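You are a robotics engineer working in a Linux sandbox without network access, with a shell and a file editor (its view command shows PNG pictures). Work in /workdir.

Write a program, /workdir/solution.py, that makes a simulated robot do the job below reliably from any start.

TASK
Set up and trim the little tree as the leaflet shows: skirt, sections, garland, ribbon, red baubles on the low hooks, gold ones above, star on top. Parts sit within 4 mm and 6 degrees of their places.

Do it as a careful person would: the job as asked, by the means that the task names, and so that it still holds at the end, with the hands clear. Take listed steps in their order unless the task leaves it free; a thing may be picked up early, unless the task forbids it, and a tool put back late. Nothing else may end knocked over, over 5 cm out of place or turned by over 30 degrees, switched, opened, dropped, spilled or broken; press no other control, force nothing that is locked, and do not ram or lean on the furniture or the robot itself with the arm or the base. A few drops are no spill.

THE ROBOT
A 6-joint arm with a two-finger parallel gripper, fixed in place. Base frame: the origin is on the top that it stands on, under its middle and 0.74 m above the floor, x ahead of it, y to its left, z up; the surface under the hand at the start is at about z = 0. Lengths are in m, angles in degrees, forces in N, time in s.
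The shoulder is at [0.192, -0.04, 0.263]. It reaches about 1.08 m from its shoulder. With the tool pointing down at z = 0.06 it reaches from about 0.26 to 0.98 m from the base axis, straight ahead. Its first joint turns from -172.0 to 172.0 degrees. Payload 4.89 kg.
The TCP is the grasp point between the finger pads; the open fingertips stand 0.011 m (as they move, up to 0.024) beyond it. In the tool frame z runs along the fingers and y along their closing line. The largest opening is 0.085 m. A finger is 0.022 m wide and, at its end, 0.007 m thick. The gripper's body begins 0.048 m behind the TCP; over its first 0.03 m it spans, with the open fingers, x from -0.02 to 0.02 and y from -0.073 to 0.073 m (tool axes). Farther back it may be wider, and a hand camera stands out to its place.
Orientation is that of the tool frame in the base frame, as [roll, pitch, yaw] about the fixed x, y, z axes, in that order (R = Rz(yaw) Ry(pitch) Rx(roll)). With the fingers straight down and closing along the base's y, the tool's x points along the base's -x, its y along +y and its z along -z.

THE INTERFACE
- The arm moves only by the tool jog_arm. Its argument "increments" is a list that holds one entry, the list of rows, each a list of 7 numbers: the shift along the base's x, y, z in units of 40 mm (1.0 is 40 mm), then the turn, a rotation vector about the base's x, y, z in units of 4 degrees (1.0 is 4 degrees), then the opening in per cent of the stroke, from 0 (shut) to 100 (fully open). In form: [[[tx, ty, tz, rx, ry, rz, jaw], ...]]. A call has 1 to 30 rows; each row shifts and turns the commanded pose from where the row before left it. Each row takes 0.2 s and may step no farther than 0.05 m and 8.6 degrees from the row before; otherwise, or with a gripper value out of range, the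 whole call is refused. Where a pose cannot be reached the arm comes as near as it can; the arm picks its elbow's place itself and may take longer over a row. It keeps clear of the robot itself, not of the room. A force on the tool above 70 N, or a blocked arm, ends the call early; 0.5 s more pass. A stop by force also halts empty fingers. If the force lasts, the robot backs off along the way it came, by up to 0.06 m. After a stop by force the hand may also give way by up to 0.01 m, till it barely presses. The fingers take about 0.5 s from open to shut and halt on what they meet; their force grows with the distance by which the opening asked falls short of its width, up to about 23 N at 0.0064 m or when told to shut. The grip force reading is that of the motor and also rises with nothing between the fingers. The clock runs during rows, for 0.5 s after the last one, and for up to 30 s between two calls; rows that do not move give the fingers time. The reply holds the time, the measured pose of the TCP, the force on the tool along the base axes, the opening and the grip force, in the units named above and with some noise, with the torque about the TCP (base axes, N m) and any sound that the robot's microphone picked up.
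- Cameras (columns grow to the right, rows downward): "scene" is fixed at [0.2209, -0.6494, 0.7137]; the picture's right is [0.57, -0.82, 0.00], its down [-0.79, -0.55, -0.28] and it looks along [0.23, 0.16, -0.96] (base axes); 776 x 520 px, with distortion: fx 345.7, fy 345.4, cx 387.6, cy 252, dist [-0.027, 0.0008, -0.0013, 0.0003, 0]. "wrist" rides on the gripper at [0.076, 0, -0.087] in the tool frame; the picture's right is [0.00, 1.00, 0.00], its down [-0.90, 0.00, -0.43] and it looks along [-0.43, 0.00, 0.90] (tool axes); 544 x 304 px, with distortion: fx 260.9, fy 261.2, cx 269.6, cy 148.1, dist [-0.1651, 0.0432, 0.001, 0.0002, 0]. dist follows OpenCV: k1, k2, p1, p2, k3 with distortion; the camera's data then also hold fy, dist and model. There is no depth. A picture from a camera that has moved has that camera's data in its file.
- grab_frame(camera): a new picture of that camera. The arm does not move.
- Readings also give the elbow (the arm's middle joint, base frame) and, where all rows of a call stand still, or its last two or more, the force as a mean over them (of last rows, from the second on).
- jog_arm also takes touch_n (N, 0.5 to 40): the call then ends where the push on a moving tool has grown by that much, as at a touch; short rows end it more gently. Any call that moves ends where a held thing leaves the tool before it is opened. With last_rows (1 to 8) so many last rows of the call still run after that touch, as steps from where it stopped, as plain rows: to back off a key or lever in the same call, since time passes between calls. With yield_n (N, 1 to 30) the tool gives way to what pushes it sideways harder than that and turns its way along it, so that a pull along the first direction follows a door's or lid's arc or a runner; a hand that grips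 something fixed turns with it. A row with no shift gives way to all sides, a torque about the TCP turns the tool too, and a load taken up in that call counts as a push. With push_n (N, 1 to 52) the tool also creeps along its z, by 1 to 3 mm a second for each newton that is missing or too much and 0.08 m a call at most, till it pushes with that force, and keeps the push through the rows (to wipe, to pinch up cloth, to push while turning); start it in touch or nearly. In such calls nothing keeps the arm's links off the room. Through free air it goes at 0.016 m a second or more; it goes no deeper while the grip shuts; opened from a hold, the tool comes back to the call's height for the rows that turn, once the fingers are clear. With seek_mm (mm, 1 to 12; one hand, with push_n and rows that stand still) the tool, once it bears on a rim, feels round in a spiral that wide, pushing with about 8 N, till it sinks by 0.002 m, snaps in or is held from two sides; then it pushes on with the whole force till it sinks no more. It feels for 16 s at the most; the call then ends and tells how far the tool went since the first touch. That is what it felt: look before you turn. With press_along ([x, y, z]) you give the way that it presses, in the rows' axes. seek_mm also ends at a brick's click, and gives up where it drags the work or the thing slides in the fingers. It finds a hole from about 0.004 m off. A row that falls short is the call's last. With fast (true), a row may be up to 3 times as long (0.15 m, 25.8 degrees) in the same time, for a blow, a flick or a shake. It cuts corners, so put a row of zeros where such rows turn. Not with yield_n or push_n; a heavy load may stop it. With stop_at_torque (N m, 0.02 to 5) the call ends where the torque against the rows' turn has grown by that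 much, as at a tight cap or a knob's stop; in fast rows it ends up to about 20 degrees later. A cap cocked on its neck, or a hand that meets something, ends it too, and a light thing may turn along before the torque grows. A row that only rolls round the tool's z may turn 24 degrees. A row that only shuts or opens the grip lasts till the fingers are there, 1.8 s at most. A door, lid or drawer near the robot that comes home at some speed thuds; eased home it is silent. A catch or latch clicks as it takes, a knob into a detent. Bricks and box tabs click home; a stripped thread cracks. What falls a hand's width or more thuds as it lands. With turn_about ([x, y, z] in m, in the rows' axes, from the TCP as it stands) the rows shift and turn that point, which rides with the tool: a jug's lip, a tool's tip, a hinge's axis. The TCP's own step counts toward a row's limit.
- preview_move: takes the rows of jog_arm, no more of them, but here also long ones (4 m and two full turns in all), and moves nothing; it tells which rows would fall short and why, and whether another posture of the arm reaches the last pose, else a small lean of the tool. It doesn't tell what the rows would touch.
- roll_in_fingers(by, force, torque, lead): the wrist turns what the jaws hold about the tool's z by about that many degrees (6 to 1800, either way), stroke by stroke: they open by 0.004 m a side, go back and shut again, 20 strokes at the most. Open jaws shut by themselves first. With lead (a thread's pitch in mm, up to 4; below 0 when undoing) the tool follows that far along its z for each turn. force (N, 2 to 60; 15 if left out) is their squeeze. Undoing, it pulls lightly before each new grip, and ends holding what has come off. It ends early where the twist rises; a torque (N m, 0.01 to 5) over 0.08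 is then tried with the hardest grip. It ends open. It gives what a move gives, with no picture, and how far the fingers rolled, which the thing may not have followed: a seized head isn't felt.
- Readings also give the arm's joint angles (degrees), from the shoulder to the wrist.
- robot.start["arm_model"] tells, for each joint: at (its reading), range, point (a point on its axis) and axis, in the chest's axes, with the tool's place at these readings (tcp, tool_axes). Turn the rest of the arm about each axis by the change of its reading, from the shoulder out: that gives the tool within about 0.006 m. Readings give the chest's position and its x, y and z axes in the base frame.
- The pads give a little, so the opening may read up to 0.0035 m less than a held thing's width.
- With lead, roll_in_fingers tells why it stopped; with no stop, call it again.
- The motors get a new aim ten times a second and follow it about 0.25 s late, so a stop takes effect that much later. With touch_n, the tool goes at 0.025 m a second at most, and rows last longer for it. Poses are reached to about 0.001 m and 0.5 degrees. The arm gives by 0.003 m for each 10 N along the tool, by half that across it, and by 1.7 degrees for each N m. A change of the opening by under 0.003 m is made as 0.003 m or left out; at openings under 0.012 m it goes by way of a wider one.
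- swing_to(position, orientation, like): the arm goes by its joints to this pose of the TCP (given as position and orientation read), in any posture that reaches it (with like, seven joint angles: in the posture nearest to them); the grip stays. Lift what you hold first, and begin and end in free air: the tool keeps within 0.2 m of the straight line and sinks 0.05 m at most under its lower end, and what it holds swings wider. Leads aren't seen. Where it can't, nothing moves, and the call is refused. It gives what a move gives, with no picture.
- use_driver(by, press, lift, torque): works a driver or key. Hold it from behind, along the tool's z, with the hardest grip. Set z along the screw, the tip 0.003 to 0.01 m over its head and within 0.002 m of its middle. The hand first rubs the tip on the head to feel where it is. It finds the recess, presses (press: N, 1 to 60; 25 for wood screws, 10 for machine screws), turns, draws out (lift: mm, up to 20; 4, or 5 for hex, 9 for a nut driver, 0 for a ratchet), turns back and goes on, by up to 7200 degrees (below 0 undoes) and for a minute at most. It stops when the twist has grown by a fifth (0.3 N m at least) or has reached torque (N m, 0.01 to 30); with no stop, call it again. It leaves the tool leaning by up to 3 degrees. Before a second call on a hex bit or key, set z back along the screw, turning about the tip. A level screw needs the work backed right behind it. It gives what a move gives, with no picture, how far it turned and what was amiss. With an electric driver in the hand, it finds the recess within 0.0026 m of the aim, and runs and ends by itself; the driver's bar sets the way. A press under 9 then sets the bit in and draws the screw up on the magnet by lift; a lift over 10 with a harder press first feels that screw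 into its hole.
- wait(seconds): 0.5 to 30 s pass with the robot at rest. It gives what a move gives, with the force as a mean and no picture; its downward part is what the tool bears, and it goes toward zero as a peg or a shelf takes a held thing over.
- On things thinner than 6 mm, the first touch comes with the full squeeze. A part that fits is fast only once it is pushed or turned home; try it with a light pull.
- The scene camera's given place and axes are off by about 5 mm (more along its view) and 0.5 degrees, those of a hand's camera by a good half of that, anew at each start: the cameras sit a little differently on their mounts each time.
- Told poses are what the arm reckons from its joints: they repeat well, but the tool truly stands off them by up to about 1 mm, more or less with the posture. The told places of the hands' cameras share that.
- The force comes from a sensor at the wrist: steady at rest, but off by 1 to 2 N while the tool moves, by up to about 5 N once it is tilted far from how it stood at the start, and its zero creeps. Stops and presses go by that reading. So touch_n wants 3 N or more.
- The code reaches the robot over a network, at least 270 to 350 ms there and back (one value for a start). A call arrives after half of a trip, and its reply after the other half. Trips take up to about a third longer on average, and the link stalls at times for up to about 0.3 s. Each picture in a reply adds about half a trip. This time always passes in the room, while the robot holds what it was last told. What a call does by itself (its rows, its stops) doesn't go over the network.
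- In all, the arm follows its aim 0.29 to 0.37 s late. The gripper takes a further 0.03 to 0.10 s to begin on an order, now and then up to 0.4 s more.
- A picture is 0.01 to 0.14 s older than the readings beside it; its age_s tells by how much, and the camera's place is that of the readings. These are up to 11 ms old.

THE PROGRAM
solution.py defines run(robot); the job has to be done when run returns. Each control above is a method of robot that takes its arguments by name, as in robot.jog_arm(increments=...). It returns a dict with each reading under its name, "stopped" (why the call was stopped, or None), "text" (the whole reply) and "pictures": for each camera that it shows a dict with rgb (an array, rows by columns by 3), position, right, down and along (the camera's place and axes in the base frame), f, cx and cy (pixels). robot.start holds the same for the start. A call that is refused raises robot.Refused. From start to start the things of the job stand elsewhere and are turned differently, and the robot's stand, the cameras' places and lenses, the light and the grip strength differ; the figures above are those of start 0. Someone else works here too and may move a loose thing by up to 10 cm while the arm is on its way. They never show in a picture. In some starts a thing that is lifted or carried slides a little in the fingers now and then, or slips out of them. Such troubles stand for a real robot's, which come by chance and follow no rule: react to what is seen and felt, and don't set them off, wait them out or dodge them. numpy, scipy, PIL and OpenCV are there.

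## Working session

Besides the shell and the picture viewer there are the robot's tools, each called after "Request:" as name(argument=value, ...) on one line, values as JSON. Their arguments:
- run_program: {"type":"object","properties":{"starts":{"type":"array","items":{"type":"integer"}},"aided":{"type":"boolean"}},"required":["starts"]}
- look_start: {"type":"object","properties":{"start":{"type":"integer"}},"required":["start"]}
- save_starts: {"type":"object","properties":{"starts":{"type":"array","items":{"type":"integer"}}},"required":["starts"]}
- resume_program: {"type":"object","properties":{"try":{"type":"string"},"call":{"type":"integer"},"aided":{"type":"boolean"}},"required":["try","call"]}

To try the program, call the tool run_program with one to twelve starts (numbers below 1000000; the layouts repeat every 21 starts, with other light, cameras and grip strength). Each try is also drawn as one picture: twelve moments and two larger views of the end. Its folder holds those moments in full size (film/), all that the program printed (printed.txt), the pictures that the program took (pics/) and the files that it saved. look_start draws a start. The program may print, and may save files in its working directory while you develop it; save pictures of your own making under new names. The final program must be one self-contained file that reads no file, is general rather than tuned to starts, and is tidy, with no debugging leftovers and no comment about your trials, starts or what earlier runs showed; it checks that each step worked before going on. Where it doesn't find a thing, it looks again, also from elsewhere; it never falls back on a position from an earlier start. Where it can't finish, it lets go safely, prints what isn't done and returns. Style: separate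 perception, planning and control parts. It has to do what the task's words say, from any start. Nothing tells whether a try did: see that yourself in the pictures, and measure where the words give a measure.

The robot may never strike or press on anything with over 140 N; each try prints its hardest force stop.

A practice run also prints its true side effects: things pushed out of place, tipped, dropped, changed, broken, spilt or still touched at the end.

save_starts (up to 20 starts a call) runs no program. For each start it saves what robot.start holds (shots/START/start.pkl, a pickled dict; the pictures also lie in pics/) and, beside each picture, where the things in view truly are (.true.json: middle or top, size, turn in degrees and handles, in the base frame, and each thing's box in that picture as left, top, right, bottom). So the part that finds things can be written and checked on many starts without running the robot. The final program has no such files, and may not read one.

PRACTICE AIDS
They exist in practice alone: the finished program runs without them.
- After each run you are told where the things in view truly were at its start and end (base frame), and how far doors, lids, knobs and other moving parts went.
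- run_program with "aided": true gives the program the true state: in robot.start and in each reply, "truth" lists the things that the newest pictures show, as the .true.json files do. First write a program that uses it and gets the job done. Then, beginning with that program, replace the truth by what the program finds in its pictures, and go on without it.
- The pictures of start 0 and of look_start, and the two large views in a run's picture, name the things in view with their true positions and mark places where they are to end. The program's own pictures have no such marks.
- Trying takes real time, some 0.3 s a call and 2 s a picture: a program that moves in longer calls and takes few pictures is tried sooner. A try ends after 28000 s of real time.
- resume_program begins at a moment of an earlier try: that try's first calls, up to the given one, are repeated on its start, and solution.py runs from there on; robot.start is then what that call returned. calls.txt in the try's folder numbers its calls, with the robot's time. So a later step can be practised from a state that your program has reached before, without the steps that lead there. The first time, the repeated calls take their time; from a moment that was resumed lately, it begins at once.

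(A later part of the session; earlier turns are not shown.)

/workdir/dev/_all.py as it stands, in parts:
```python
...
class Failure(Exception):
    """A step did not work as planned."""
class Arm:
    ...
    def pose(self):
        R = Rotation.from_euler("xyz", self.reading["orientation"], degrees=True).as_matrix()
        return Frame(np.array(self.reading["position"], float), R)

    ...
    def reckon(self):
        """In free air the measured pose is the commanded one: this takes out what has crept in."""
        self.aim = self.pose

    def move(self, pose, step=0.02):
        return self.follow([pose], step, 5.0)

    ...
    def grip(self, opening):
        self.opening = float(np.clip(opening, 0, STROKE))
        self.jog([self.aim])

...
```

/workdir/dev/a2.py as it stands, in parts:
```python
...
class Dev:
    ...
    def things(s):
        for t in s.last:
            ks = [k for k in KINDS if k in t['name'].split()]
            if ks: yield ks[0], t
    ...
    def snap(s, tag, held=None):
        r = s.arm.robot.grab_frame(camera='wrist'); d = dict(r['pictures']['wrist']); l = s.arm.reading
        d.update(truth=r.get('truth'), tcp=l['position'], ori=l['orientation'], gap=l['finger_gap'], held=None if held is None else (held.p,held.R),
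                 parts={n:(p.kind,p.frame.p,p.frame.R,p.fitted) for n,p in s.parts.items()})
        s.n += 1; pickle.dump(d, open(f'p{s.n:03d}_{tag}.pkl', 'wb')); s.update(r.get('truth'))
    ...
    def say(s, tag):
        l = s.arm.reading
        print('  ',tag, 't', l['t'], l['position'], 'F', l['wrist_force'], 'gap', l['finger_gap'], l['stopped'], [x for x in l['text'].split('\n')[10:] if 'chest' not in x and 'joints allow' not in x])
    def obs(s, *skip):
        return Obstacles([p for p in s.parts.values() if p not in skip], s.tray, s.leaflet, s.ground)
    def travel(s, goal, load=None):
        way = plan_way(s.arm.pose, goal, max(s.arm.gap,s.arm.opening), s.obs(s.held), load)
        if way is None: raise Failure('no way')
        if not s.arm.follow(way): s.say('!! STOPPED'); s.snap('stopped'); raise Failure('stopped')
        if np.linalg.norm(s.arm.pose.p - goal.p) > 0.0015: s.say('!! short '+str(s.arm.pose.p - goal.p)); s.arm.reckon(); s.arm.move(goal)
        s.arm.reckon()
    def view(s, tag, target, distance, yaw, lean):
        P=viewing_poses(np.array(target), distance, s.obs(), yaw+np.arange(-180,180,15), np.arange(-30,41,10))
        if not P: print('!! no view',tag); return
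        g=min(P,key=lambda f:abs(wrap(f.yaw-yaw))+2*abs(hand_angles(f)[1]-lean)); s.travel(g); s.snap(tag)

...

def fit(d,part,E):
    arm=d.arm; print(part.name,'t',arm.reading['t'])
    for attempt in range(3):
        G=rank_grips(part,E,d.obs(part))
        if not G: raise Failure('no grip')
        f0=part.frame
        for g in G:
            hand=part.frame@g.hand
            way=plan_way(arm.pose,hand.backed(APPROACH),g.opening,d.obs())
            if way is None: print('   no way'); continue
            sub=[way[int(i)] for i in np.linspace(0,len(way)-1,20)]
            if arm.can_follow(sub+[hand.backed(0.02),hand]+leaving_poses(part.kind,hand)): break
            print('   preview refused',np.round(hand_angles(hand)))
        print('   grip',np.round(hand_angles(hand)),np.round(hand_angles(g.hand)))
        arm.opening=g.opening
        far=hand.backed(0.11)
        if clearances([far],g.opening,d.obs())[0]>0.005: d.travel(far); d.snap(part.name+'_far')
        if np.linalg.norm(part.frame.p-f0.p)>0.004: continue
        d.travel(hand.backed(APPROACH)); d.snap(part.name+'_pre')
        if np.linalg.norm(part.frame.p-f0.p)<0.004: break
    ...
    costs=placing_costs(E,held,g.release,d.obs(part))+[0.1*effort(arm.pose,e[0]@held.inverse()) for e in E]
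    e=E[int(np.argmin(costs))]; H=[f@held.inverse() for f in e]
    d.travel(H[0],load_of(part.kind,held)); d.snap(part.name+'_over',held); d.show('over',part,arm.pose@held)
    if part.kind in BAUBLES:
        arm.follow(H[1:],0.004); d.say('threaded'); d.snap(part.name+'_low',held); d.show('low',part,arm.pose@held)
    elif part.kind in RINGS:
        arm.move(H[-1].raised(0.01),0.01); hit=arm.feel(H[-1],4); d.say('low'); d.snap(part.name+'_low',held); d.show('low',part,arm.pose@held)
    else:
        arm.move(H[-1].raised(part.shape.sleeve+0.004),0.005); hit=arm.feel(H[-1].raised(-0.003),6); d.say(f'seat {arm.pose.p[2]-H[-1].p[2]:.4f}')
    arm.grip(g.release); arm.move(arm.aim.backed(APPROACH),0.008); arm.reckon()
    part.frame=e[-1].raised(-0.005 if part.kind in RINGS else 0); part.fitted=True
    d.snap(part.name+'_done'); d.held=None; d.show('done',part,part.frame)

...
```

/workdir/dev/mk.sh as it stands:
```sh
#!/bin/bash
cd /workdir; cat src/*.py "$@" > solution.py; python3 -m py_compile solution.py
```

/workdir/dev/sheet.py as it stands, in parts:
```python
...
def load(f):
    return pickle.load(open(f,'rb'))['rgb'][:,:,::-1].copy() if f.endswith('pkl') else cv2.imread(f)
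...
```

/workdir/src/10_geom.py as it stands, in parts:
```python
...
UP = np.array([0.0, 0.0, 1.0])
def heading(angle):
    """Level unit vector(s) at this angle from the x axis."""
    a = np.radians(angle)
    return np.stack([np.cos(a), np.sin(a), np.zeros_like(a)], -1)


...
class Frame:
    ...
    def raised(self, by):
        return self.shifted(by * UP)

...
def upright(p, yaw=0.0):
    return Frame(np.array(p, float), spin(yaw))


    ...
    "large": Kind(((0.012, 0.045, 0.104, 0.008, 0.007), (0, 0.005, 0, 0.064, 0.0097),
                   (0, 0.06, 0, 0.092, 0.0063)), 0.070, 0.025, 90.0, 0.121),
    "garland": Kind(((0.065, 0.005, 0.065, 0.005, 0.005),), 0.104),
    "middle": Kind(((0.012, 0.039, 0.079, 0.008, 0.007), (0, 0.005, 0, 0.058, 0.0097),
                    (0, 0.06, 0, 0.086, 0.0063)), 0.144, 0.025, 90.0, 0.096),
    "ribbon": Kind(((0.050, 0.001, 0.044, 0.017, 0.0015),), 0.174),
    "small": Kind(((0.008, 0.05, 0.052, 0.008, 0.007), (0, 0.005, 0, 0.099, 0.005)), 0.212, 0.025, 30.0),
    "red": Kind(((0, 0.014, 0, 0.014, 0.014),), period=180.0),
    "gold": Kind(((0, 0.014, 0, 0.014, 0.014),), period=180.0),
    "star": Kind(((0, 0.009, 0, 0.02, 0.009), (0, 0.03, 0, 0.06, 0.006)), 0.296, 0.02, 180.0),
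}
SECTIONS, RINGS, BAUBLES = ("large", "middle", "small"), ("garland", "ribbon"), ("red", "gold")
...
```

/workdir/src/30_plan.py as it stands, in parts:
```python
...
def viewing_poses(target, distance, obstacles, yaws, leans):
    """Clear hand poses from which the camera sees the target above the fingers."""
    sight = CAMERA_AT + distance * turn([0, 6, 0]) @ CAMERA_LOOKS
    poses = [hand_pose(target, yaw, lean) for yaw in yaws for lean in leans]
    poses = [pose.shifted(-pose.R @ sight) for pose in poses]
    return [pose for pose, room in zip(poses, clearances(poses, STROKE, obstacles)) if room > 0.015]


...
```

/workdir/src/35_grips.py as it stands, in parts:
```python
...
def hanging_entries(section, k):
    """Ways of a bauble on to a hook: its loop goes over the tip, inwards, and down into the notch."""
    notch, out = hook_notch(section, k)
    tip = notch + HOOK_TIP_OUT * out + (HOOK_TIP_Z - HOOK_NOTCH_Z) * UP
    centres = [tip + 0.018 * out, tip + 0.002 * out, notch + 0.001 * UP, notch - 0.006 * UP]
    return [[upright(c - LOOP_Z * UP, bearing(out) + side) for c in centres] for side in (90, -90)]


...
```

View /workdir/runs/010_start1/film.png

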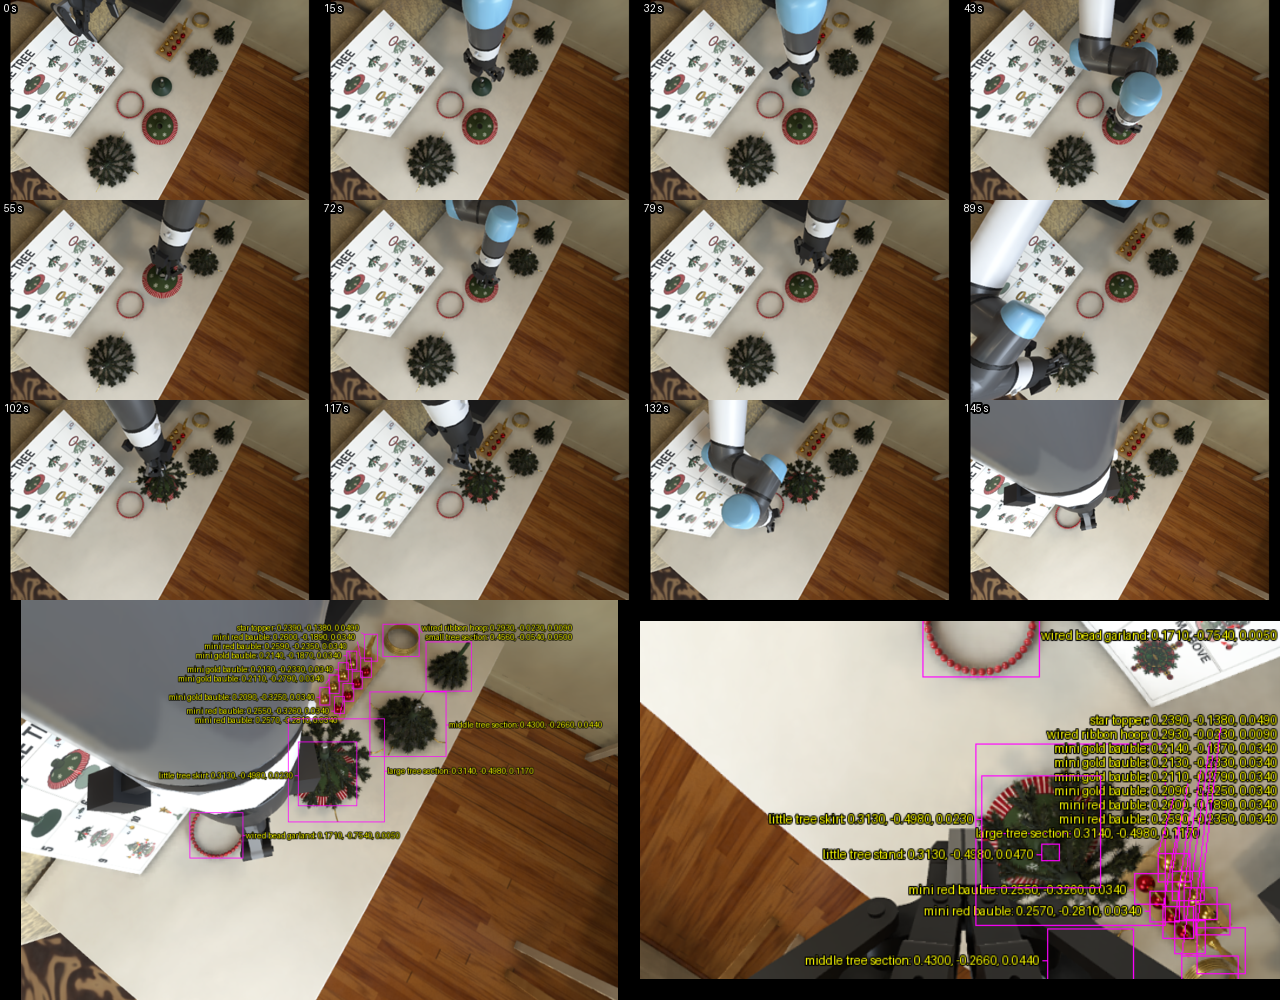

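```bash
cd /workdir; python3 - <<'E'
s=open('dev/a2.py').read()
s=s.replace("def fit(d,part,E):\n","""def fit(d,part,E):
    for k in range(3):
        try: return fit1(d,part,E)
        except Failure as e:
            arm=d.arm; print('   !! RETRY',e); d.held=None; arm.reckon(); arm.grip(0.04); arm.move(arm.pose.raised(0.03)); at=arm.pose.p*[1,1,0]
            d.view('lost',at,0.42,arm.pose.yaw,-10)
            print('   ',[(t['centre'],t['yaw'],t['tilt']) for kk,t in d.things() if kk==part.kind])
            T=[t for kk,t in d.things() if kk==part.kind]
            if part.kind in BAUBLES or not T or (T[0]['tilt']>3 and not (part.kind=='garland' and T[0]['tilt']>177)): raise
    raise Failure('gave up')
def fit1(d,part,E):
""")
s=s.replace("l['stopped'], [x for x in l['text'].split('\\n')[10:] if 'chest' not in x and 'joints allow' not in x])","[x[:60] for x in l['text'].split('\\n')[9:] if 'chest' not in x and 'joints allow' not in x])")
open('dev/a2.py','w').write(s)
E
dev/mk.sh dev/a2.py
```

```text
(no output)
```

Request:
run_program(starts=[1], aided=true)

```text
start 1: the program ran to its end; ended at 652 s after 295 calls; force stops 0; side effects: none; picture: runs/011_start1/film.png
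truly, at the start (base frame, m): little tree stand middle [0.313, -0.498, 0.047], turned 68.0 degrees; mini red bauble middle [0.255, -0.326, 0.034], turned 88.0 degrees; mini red bauble middle [0.257, -0.281, 0.034], turned 88.0 degrees; large tree section middle [0.304, -0.911, 0.047], turned 99.0 degrees; mini red bauble middle [0.259, -0.235, 0.034], turned 88.0 degrees; mini red bauble middle [0.26, -0.189, 0.034], turned 88.0 degrees; small tree section middle [0.456, -0.054, 0.05], turned 88.0 degrees; mini gold bauble middle [0.209, -0.325, 0.034], turned 88.0 degrees; mini gold bauble middle [0.211, -0.279, 0.034], turned 88.0 degrees; wired bead garland middle [0.231, -0.659, 0.005], turned 91.0 degrees; mini gold bauble middle [0.213, -0.233, 0.034], turned 88.0 degrees; mini gold bauble middle [0.214, -0.187, 0.034], turned 88.0 degrees; middle tree section middle [0.43, -0.266, 0.044], turned 90.0 degrees; wired ribbon hoop middle [0.293, -0.023, 0.009], turned 82.0 degrees; star topper middle [0.239, -0.138, 0.049], turned 88.0 degrees; little tree skirt middle [0.408, -0.669, 0.022], turned 91.0 degrees
truly, at the end (base frame, m): little tree stand middle [0.313, -0.498, 0.047], turned 68.0 degrees; mini red bauble middle [0.235, -0.406, 0.051], turned 41.0 degrees; mini red bauble middle [0.221, -0.576, 0.051], turned 130.0 degrees; large tree section middle [0.313, -0.498, 0.117], turned 130.0 degrees; mini red bauble middle [0.405, -0.42, 0.051], turned 130.0 degrees; mini red bauble middle [0.391, -0.59, 0.051], turned 40.0 degrees; small tree section middle [0.313, -0.498, 0.262], turned 96.0 degrees; mini gold bauble middle [0.252, -0.424, 0.126], turned -139.0 degrees; mini gold bauble middle [0.374, -0.571, 0.126], turned 40.0 degrees; wired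 bead garland middle [0.315, -0.497, 0.109], turned 86.0 degrees; mini gold bauble middle [0.387, -0.437, 0.126], turned 131.0 degrees; mini gold bauble middle [0.239, -0.558, 0.126], turned -51.0 degrees; middle tree section middle [0.313, -0.498, 0.188], turned 129.0 degrees; wired ribbon hoop middle [0.311, -0.503, 0.184], turned 30.0 degrees; star topper middle [0.313, -0.498, 0.333], turned 130.0 degrees; little tree skirt middle [0.314, -0.497, 0.023], turned 85.0 degrees
 exp 0 gap 0.0281
   done off [ 1. -0. -2.] yaw 0 tilt 1 exp 0 gap 0.0373
red3 t 368.9
   grip [-2. 33.  0.] [-90.  33.  -0.]
   held off [ 0.  1. -0.] yaw 0 tilt 3 exp 0 gap 0.0281
   over off [-1. -0. -0.] yaw 0 tilt 4 exp 0 gap 0.0281
   threaded t 405.2 [0.4135, -0.4143, 0.0546] F [0.0, -1.0, 1.8] gap 0.0281 []
   low off [-1. -0.  0.] yaw 0 tilt 3 exp 0 gap 0.0281
   done off [-1.  0. -2.] yaw 0 tilt 1 exp 0 gap 0.0375
red4 t 410.1
   grip [-2. 33.  0.] [-90.  33.  -0.]
   held off [ 0.  1. -0.] yaw 0 tilt 4 exp 0 gap 0.0281
   over off [1. 1. 1.] yaw 1 tilt 4 exp 0 gap 0.0281
   threaded t 439.1 [0.3968, -0.5985, 0.0539] F [-1.1, -2.0, 1.1] gap 0.0281 []
   low off [1. 1. 1.] yaw 0 tilt 4 exp 0 gap 0.0281
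   done off [ 0.  1. -2.] yaw 0 tilt 2 exp 0 gap 0.0373
gold3 t 444.0
   grip [-2. 26. -0.] [-90.  26.   0.]
   held off [-1.  1.  1.] yaw 0 tilt 5 exp 0 gap 0.0281
   over off [-1.  0.  1.] yaw 0 tilt 5 exp 0 gap 0.0281
   threaded t 474.7 [0.3925, -0.4314, 0.129] F [0.2, 0.0, 1.1] gap 0.0281 []
   low off [-1.  1.  1.] yaw 0 tilt 5 exp 0 gap 0.0281
   done off [ 1. -3. -1.] yaw 0 tilt 7 exp 0 gap 0.0373
gold4 t 479.6
   grip [-32.  41.  -0.] [-120.   41.    0.]
   held off [-1.  1. -1.] yaw -1 tilt 3 exp 0 gap 0.0281
   over off [ 1. -1. -0.] yaw -1 tilt 3 exp 0 gap 0.0281
   threaded t 517.6 [0.2276, -0.5616, 0.1268] F [1.7, 0.2, -3.2] gap 0.0281 []
   low off [ 1. -0. -1.] yaw -1 tilt 3 exp 0 gap 0.0281
   done off [-0.  2. -1.] yaw -1 tilt 8 exp 0 gap 0.0375
gold1 t 522.5
   grip [-2. 26. -0.] [-90.  26.   0.]
   held off [-0.  1.  1.] yaw 0 tilt 4 exp 0 gap 0.0281
   over off [-0. -2.  1.] yaw 0 tilt 4 exp 1 gap 0.0281
   threaded t 559.3 [0.2454, -0.4179, 0.129] F [1.2, 1.0, -1.9] gap 0.0281 []
   low off [ 0. -2.  1.] yaw 0 tilt 4 exp 0 gap 0.0281
   done off [ 1.  0. -1.] yaw 1 tilt 7 exp 0 gap 0.0373
gold2 t 564.2
   grip [-2. 26. -0.] [-90.  26.   0.]
   held off [-1.  1.  1.] yaw 0 tilt 4 exp 0 gap 0.0281
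   over off [1. 3. 1.] yaw 0 tilt 4 exp 0 gap 0.0281
   threaded t 595.9 [0.38, -0.5777, 0.1293] F [-1.5, -1.3, 0.6] gap 0.0281 []
   low off [0. 2. 1.] yaw 0 tilt 4 exp 0 gap 0.0281
   done off [-1.  1. -1.] yaw 0 tilt 7 exp 0 gap 0.0373
star t 600.8
   grip [ 88. -30.  -0.] [  0. -30.  -0.]
   held off [-0.  0. -0.] yaw 0 tilt 1 exp 0 gap 0.0179
   over off [0. 1. 1.] yaw 0 tilt 0 exp 0 gap 0.0179
   seat -0.0020 t 634.7 [0.321, -0.5074, 0.3264] F [-1.7, -1.6, 0.7] gap 0.0179 []
   done off [ 0.  0. -2.] yaw 0 tilt 0 exp 0 gap 0.0299
```

```bash
cd /workdir; head -52 runs/011_start1/printed.txt | cut -c1-200; cd runs/011_start1; ls *.pkl | wc -l;  python3 ../../dev/sheet.py *gold3_over* *gold3_low* *gold3_done* *star_pre* *star_held* *star_over* *star_done* *_end* -c 3 -s 1.1 -o ../../view/a.png
```

```text
yaw 40.0
skirt t 42.1
   grip [-59.  15.   0.] [-150.   15.   -0.]
   held off [ 1.  1. -0.] yaw 0 tilt 0 exp 0 gap 0.0336
   over off [ 1.  0. -0.] yaw 0 tilt 0 exp 0 gap 0.0336
   seat 0.0006 t 93.1 [0.3162, -0.5033, 0.0558] F [-0.3, -0.3, 1.3] gap 0.0336 ['stopped in row 22: the force on the tool changed by as much ']
   done off [1. 1. 0.] yaw 0 tilt 0 exp 0 gap 0.0515
large t 100.1
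   grip [114.  15.   0.] [15. 15.  0.]
   !! short [-0.0002  0.0007 -0.0014] t 107.6 [0.2897, -0.8786, 0.1875] F [1.5, 0.7, -0.9] gap 0.0437 []
   held off [-0.  1. -0.] yaw 0 tilt 0 exp 0 gap 0.0189
   over off [ 0.  0. -0.] yaw 0 tilt 0 exp 0 gap 0.0189
   seat 0.0006 t 135.4 [0.3081, -0.4942, 0.1528] F [1.8, 0.4, -1.3] gap 0.0189 ['stopped in row 22: the force on the tool changed by as much ']
   done off [0. 0. 1.] yaw 0 tilt 0 exp 0 gap 0.0373
garland t 142.4
   grip [106.  -0.   0.] [15. -0.  0.]
   held off [3. 0. 0.] yaw 0 tilt 0 exp 0 gap 0.0115
   over off [2. 0. 0.] yaw 1 tilt 0 exp 0 gap 0.0115
   low t 171.7 [0.3768, -0.4863, 0.1354] F [-0.4, 0.2, -0.3] gap 0.0115 []
   low off [ 2.  1. -0.] yaw 1 tilt 1 exp 0 gap 0.0115
   done off [2. 1. 0.] yaw 1 tilt 1 exp 0 gap 0.0212
middle t 179.5
   grip [-30.  -0.   0.] [-120.   -0.    0.]
   held off [-0.  0. -1.] yaw 0 tilt 0 exp 0 gap 0.0189
   over off [-1. -0. -1.] yaw 0 tilt 0 exp 0 gap 0.0189
   seat 0.0010 t 211.5 [0.3138, -0.4979, 0.2191] F [0.4, 0.3, 0.9] gap 0.0189 ['stopped in row 22: the force on the tool changed by as much ']
   done off [0. 0. 1.] yaw 1 tilt 0 exp 0 gap 0.0368
ribbon t 218.6
   grip [-68.  35.  -0.] [-150.   35.    0.]
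   held off [ 3. -6.  2.] yaw 6 tilt 23 exp 22 gap 0.0039
   over off [-3. -5.  3.] yaw 6 tilt 2 exp 0 gap 0.0039
   low t 255.5 [0.3382, -0.5318, 0.2082] F [1.7, 0.1, -4.1] gap 0.0039 []
   low off [-4. -5.  2.] yaw 6 tilt 2 exp 0 gap 0.0039
   done off [-2. -5.  1.] yaw 4 tilt 3 exp 0 gap 0.014
   !! MOVED ribbon [ 0.313 -0.498  0.174] [ 0.311 -0.503  0.175] 29.0 3 t 264.1
small t 264.1
   grip [88. -0.  0.] [ 0. -0.  0.]
   held off [ 1. -1. -3.] yaw 0 tilt 0 exp 0 gap 0.0099
   over off [ 0. -1. -3.] yaw -5 tilt 1 exp 0 gap 0.0099
   seat 0.0031 t 297.3 [0.3133, -0.4976, 0.3154] F [-0.2, 0.1, 0.4] gap 0.0099 ['stopped in row 22: the force on the tool changed by as much ']
   done off [0. 0. 1.] yaw -5 tilt 0 exp 0 gap 0.0276
red1 t 304.4
   grip [178.  26.  -0.] [90. 26. -0.]
   held off [ 0. -2.  1.] yaw 0 tilt 5 exp 0 gap 0.0281
   over off [-1. -2.  1.] yaw 0 tilt 5 exp 0 gap 0.0281
   threaded t 330.0 [0.2294, -0.3987, 0.055] F [1.2, 0.6, -1.4] gap 0.0281 []
   low off [-1. -2.  1.] yaw 0 tilt 5 exp 0 gap 0.0281
   done off [-0. -1. -2.] yaw 1 tilt 1 exp 0 gap 0.0373
red2 t 334.9
   grip [-167.   26.   -0.] [105.  26.   0.]
   held off [ 1.  1. -0.] yaw 0 tilt 4 exp 0 gap 0.0281
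   over off [0. 1. 0.] yaw 0 tilt 4 exp 0 gap 0.0281
100
```

View /workdir/view/a.png

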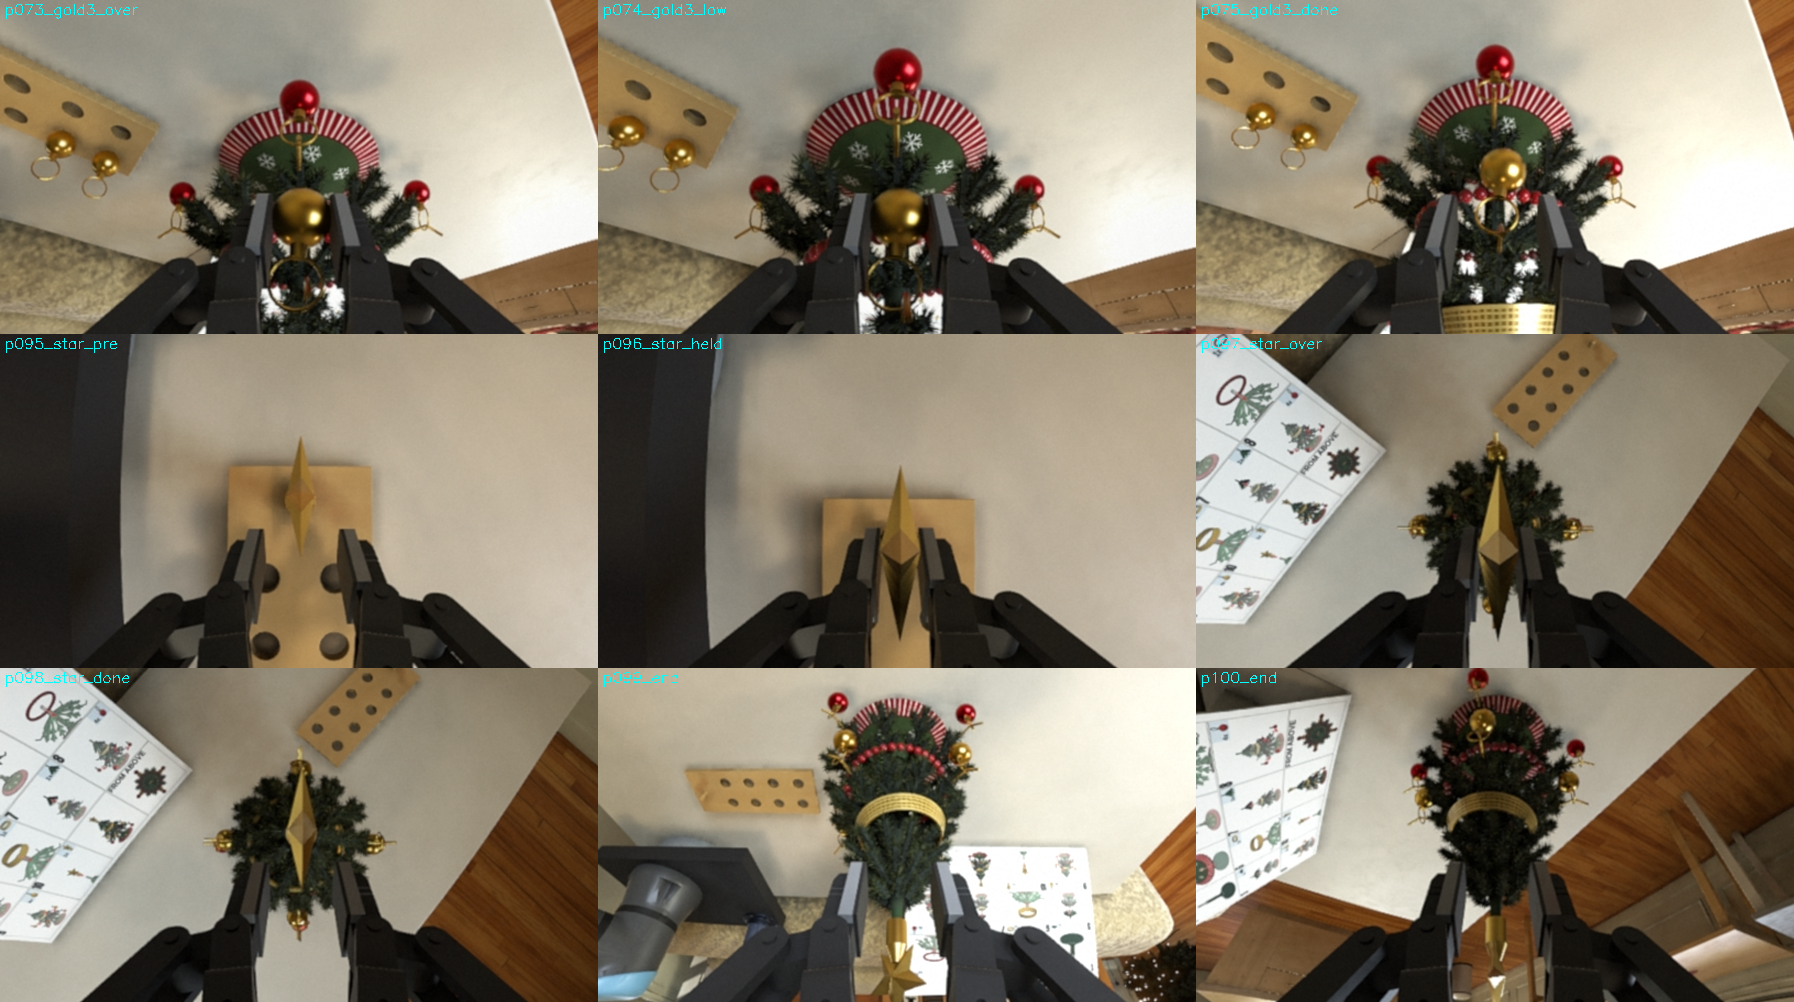

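```bash
cd /workdir; python3 - <<'E'
import pickle,glob
for f in sorted(glob.glob('runs/011_start1/p*.pkl'))[74:]:
    if 'over' in f or 'done' in f or 'end' in f:
        d=pickle.load(open(f,'rb'))
        print(f[-20:],[(t['name'][5:8],t['centre'][:2],t['tilt']) for t in d['truth'] if 'bauble' in t['name'] and t['centre'][2]>0.045 and 'gold' in t['name']])
for t in d['truth']: print(t)
E
```

```text
/p075_gold3_done.pkl [('gol', [0.388, -0.439], 7)]
/p079_gold4_over.pkl [('gol', [0.388, -0.439], 7), ('gol', [0.216, -0.581], 3)]
/p081_gold4_done.pkl [('gol', [0.387, -0.437], 5), ('gol', [0.239, -0.558], 8)]
/p085_gold1_over.pkl [('gol', [0.231, -0.402], 4), ('gol', [0.387, -0.437], 5), ('gol', [0.239, -0.558], 8)]
/p087_gold1_done.pkl [('gol', [0.252, -0.424], 7), ('gol', [0.387, -0.437], 5), ('gol', [0.239, -0.558], 7)]
/p091_gold2_over.pkl [('gol', [0.252, -0.424], 7), ('gol', [0.395, -0.593], 4), ('gol', [0.387, -0.437], 5), ('gol', [0.239, -0.558], 7)]
/p093_gold2_done.pkl [('gol', [0.252, -0.424], 7), ('gol', [0.374, -0.571], 7), ('gol', [0.387, -0.437], 5), ('gol', [0.239, -0.558], 7)]
1/p097_star_over.pkl [('gol', [0.252, -0.424], 7), ('gol', [0.374, -0.571], 7), ('gol', [0.387, -0.437], 5), ('gol', [0.239, -0.558], 7)]
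1/p098_star_done.pkl [('gol', [0.252, -0.424], 7), ('gol', [0.374, -0.571], 7), ('gol', [0.387, -0.437], 5), ('gol', [0.239, -0.558], 7)]
_start1/p099_end.pkl [('gol', [0.252, -0.424], 7), ('gol', [0.374, -0.571], 7), ('gol', [0.387, -0.437], 5), ('gol', [0.239, -0.558], 7)]
_start1/p100_end.pkl [('gol', [0.252, -0.424], 7), ('gol', [0.374, -0.571], 7), ('gol', [0.387, -0.437], 5), ('gol', [0.239, -0.558], 7)]
{'name': 'little tree stand', 'centre': [0.313, -0.498, 0.047], 'size': [0.104, 0.104, 0.094], 'yaw': 68.0, 'tilt': 0, 'foot_top_z': [0.0, 0.094]}
{'name': 'mini red bauble', 'centre': [0.235, -0.406, 0.051], 'size': [0.028, 0.028, 0.056], 'yaw': 41.0, 'tilt': 1, 'foot_top_z': [0.023, 0.079]}
{'name': 'mini red bauble', 'centre': [0.221, -0.576, 0.051], 'size': [0.028, 0.028, 0.056], 'yaw': 130.0, 'tilt': 1, 'foot_top_z': [0.023, 0.079]}
{'name': 'large tree section', 'centre': [0.313, -0.498, 0.117], 'size': [0.272, 0.272, 0.103], 'yaw': 130.0, 'tilt': 0, 'foot_top_z': [0.065, 0.168]}
{'name': 'mini red bauble', 'centre': [0.405, -0.42, 0.051], 'size': [0.028, 0.028, 0.056], 'yaw': 130.0, 'tilt': 1, 'foot_top_z': [0.023, 0.079]}
{'name': 'mini red bauble', 'centre': [0.391, -0.59, 0.051], 'size': [0.028, 0.028, 0.056], 'yaw': 40.0, 'tilt': 2, 'foot_top_z': [0.023, 0.079]}
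{'name': 'small tree section', 'centre': [0.313, -0.498, 0.262], 'size': [0.127, 0.128, 0.109], 'yaw': 96.0, 'tilt': 0, 'foot_top_z': [0.207, 0.316]}
{'name': 'mini gold bauble', 'centre': [0.252, -0.424, 0.126], 'size': [0.028, 0.028, 0.056], 'yaw': -139.0, 'tilt': 7, 'foot_top_z': [0.096, 0.155]}
{'name': 'mini gold bauble', 'centre': [0.374, -0.571, 0.126], 'size': [0.028, 0.028, 0.056], 'yaw': 40.0, 'tilt': 7, 'foot_top_z': [0.096, 0.155]}
{'name': 'wired bead garland', 'centre': [0.315, -0.497, 0.109], 'size': [0.14, 0.14, 0.014], 'yaw': 86.0, 'tilt': 1, 'foot_top_z': [0.101, 0.118]}
{'name': 'mini gold bauble', 'centre': [0.387, -0.437, 0.126], 'size': [0.028, 0.028, 0.056], 'yaw': 131.0, 'tilt': 5, 'foot_top_z': [0.097, 0.155]}
{'name': 'mini gold bauble', 'centre': [0.239, -0.558, 0.126], 'size': [0.028, 0.028, 0.056], 'yaw': -51.0, 'tilt': 7, 'foot_top_z': [0.096, 0.155]}
{'name': 'middle tree section', 'centre': [0.313, -0.498, 0.188], 'size': [0.222, 0.222, 0.097], 'yaw': 129.0, 'tilt': 0, 'foot_top_z': [0.139, 0.236]}
{'name': 'wired ribbon hoop', 'centre': [0.311, -0.503, 0.184], 'size': [0.104, 0.104, 0.018], 'yaw': 30.0, 'tilt': 3, 'foot_top_z': [0.171, 0.197]}
{'name': 'star topper', 'centre': [0.313, -0.498, 0.333], 'size': [0.057, 0.018, 0.078], 'yaw': 130.0, 'tilt': 0, 'foot_top_z': [0.294, 0.372]}
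{'name': 'little tree skirt', 'centre': [0.314, -0.497, 0.023], 'size': [0.17, 0.166, 0.044], 'yaw': 85.0, 'tilt': 0, 'foot_top_z': [0.001, 0.045]}
```

```bash
cd /workdir; cat > dev/e6.py <<'E'
def run(robot):
    d = Dev(robot); arm=d.arm; d.ground=0; d.leaflet=upright([0.12,-0.72,0]); d.snap('a')
    arm.opening=0.085
    S=np.array([0.313,-0.498,0])
    for a in (40,-50):
        for z,r in ((0.126,0.096),(0.05,0.121)):
            c=S+r*heading(a)+z*UP
            for yaw in (a,a+90,a-90):
                P=viewing_poses(c,0.17,d.obs(),[yaw],[60,55,50,45,40])
                if P: d.travel(P[0]); d.snap(f'b{a}_{z}_{yaw}')
E
dev/mk.sh dev/a2.py dev/e6.py
```

```text
(no output)
```

Request:
resume_program(try="011_start1", call=295, aided=true)

```text
start 1: the program ran to its end; ended at 661 s after 5 calls; force stops 0; side effects: none; picture: runs/012_start1/film.png
truly, at the start (base frame, m): little tree stand middle [0.313, -0.498, 0.047], turned 68.0 degrees; mini red bauble middle [0.255, -0.326, 0.034], turned 88.0 degrees; mini red bauble middle [0.257, -0.281, 0.034], turned 88.0 degrees; large tree section middle [0.304, -0.911, 0.047], turned 99.0 degrees; mini red bauble middle [0.259, -0.235, 0.034], turned 88.0 degrees; mini red bauble middle [0.26, -0.189, 0.034], turned 88.0 degrees; small tree section middle [0.456, -0.054, 0.05], turned 88.0 degrees; mini gold bauble middle [0.209, -0.325, 0.034], turned 88.0 degrees; mini gold bauble middle [0.211, -0.279, 0.034], turned 88.0 degrees; wired bead garland middle [0.231, -0.659, 0.005], turned 91.0 degrees; mini gold bauble middle [0.213, -0.233, 0.034], turned 88.0 degrees; mini gold bauble middle [0.214, -0.187, 0.034], turned 88.0 degrees; middle tree section middle [0.43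, -0.266, 0.044], turned 90.0 degrees; wired ribbon hoop middle [0.293, -0.023, 0.009], turned 82.0 degrees; star topper middle [0.239, -0.138, 0.049], turned 88.0 degrees; little tree skirt middle [0.408, -0.669, 0.022], turned 91.0 degrees
truly, at the end (base frame, m): little tree stand middle [0.313, -0.498, 0.047], turned 68.0 degrees; mini red bauble middle [0.235, -0.406, 0.051], turned 41.0 degrees; mini red bauble middle [0.221, -0.576, 0.051], turned 130.0 degrees; large tree section middle [0.313, -0.498, 0.117], turned 130.0 degrees; mini red bauble middle [0.405, -0.42, 0.051], turned 130.0 degrees; mini red bauble middle [0.391, -0.59, 0.051], turned 40.0 degrees; small tree section middle [0.313, -0.498, 0.262], turned 96.0 degrees; mini gold bauble middle [0.252, -0.424, 0.126], turned -139.0 degrees; mini gold bauble middle [0.374, -0.571, 0.126], turned 40.0 degrees; wired bead garland middle [0.315, -0.497, 0.109], turned 86.0 degrees; mini gold bauble middle [0.387, -0.437, 0.126], turned 131.0 degrees; mini gold bauble middle [0.239, -0.558, 0.126], turned -51.0 degrees; middle tree section middle [0.313, -0.498, 0.188], turned 129.0 degrees; wired ribbon hoop middle [0.311, -0.503, 0.184], turned 30.0 degrees; star topper middle [0.313, -0.498, 0.333], turned 130.0 degrees; little tree skirt middle [0.314, -0.497, 0.023], turned 85.0 degrees
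```

```bash
cd /workdir; ls runs/012_start1/*.pkl; python3 dev/sheet.py runs/012_start1/p00[23]* runs/011_start1/*gold{1,2,4}_done* runs/011_start1/*red3_done* --crop 172 20 372 260 -c 3 -s 2.8 -g 0.6
```

```text
runs/012_start1/p001_a.pkl
runs/012_start1/p002_b40_0.126_40.pkl
runs/012_start1/p003_b40_0.05_40.pkl
```

View /workdir/view/a.png

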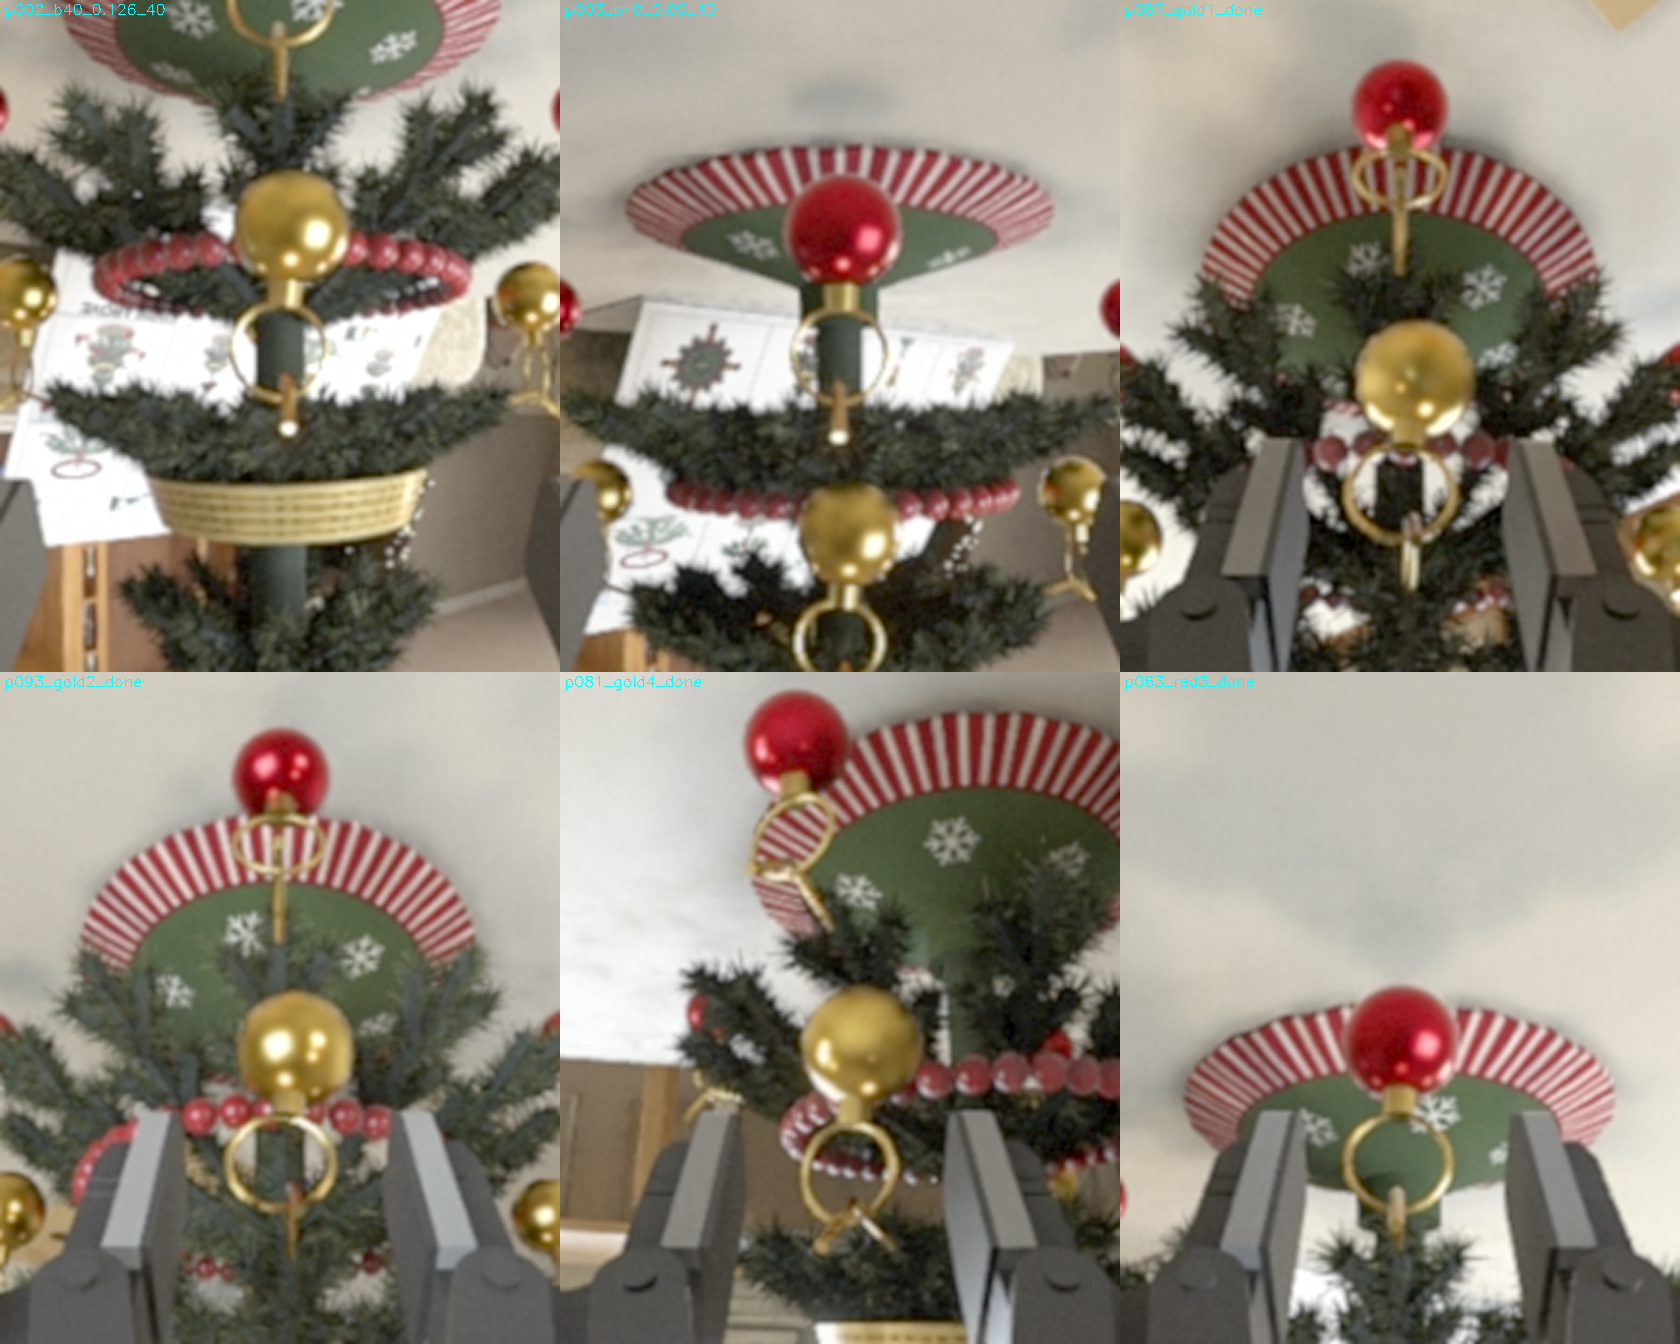

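```bash
cd /workdir; python3 - <<'E'
s=open('dev/a2.py').read()
s=s.replace("import pickle\n","import pickle\n_log=open('log.txt','w')\ndef print(*a): _log.write(' '.join(map(str,a))+'\\n'); _log.flush()\n",1)
s=s.replace("H[-1].raised(-0.003),6)","H[-1].raised(-0.006),6)")
open('dev/a2.py','w').write(s)
s=open('src/35_grips.py').read()
s=s.replace("notch - 0.006 * UP]","notch - 0.007 * UP]")
open('src/35_grips.py','w').write(s)
s=open('src/10_geom.py').read()
s=s.replace("0.296, 0.02, 180.0","0.294, 0.022, 180.0").replace("0.070, 0.025, 90.0, 0.121","0.0705, 0.025, 90.0, 0.1206").replace("0.144, 0.025, 90.0, 0.096","0.1447, 0.025, 90.0, 0.0956").replace("0.212, 0.025, 30.0","0.2125, 0.025, 30.0")
open('src/10_geom.py','w').write(s)
E
dev/mk.sh dev/a2.py
```

```text
(no output)
```

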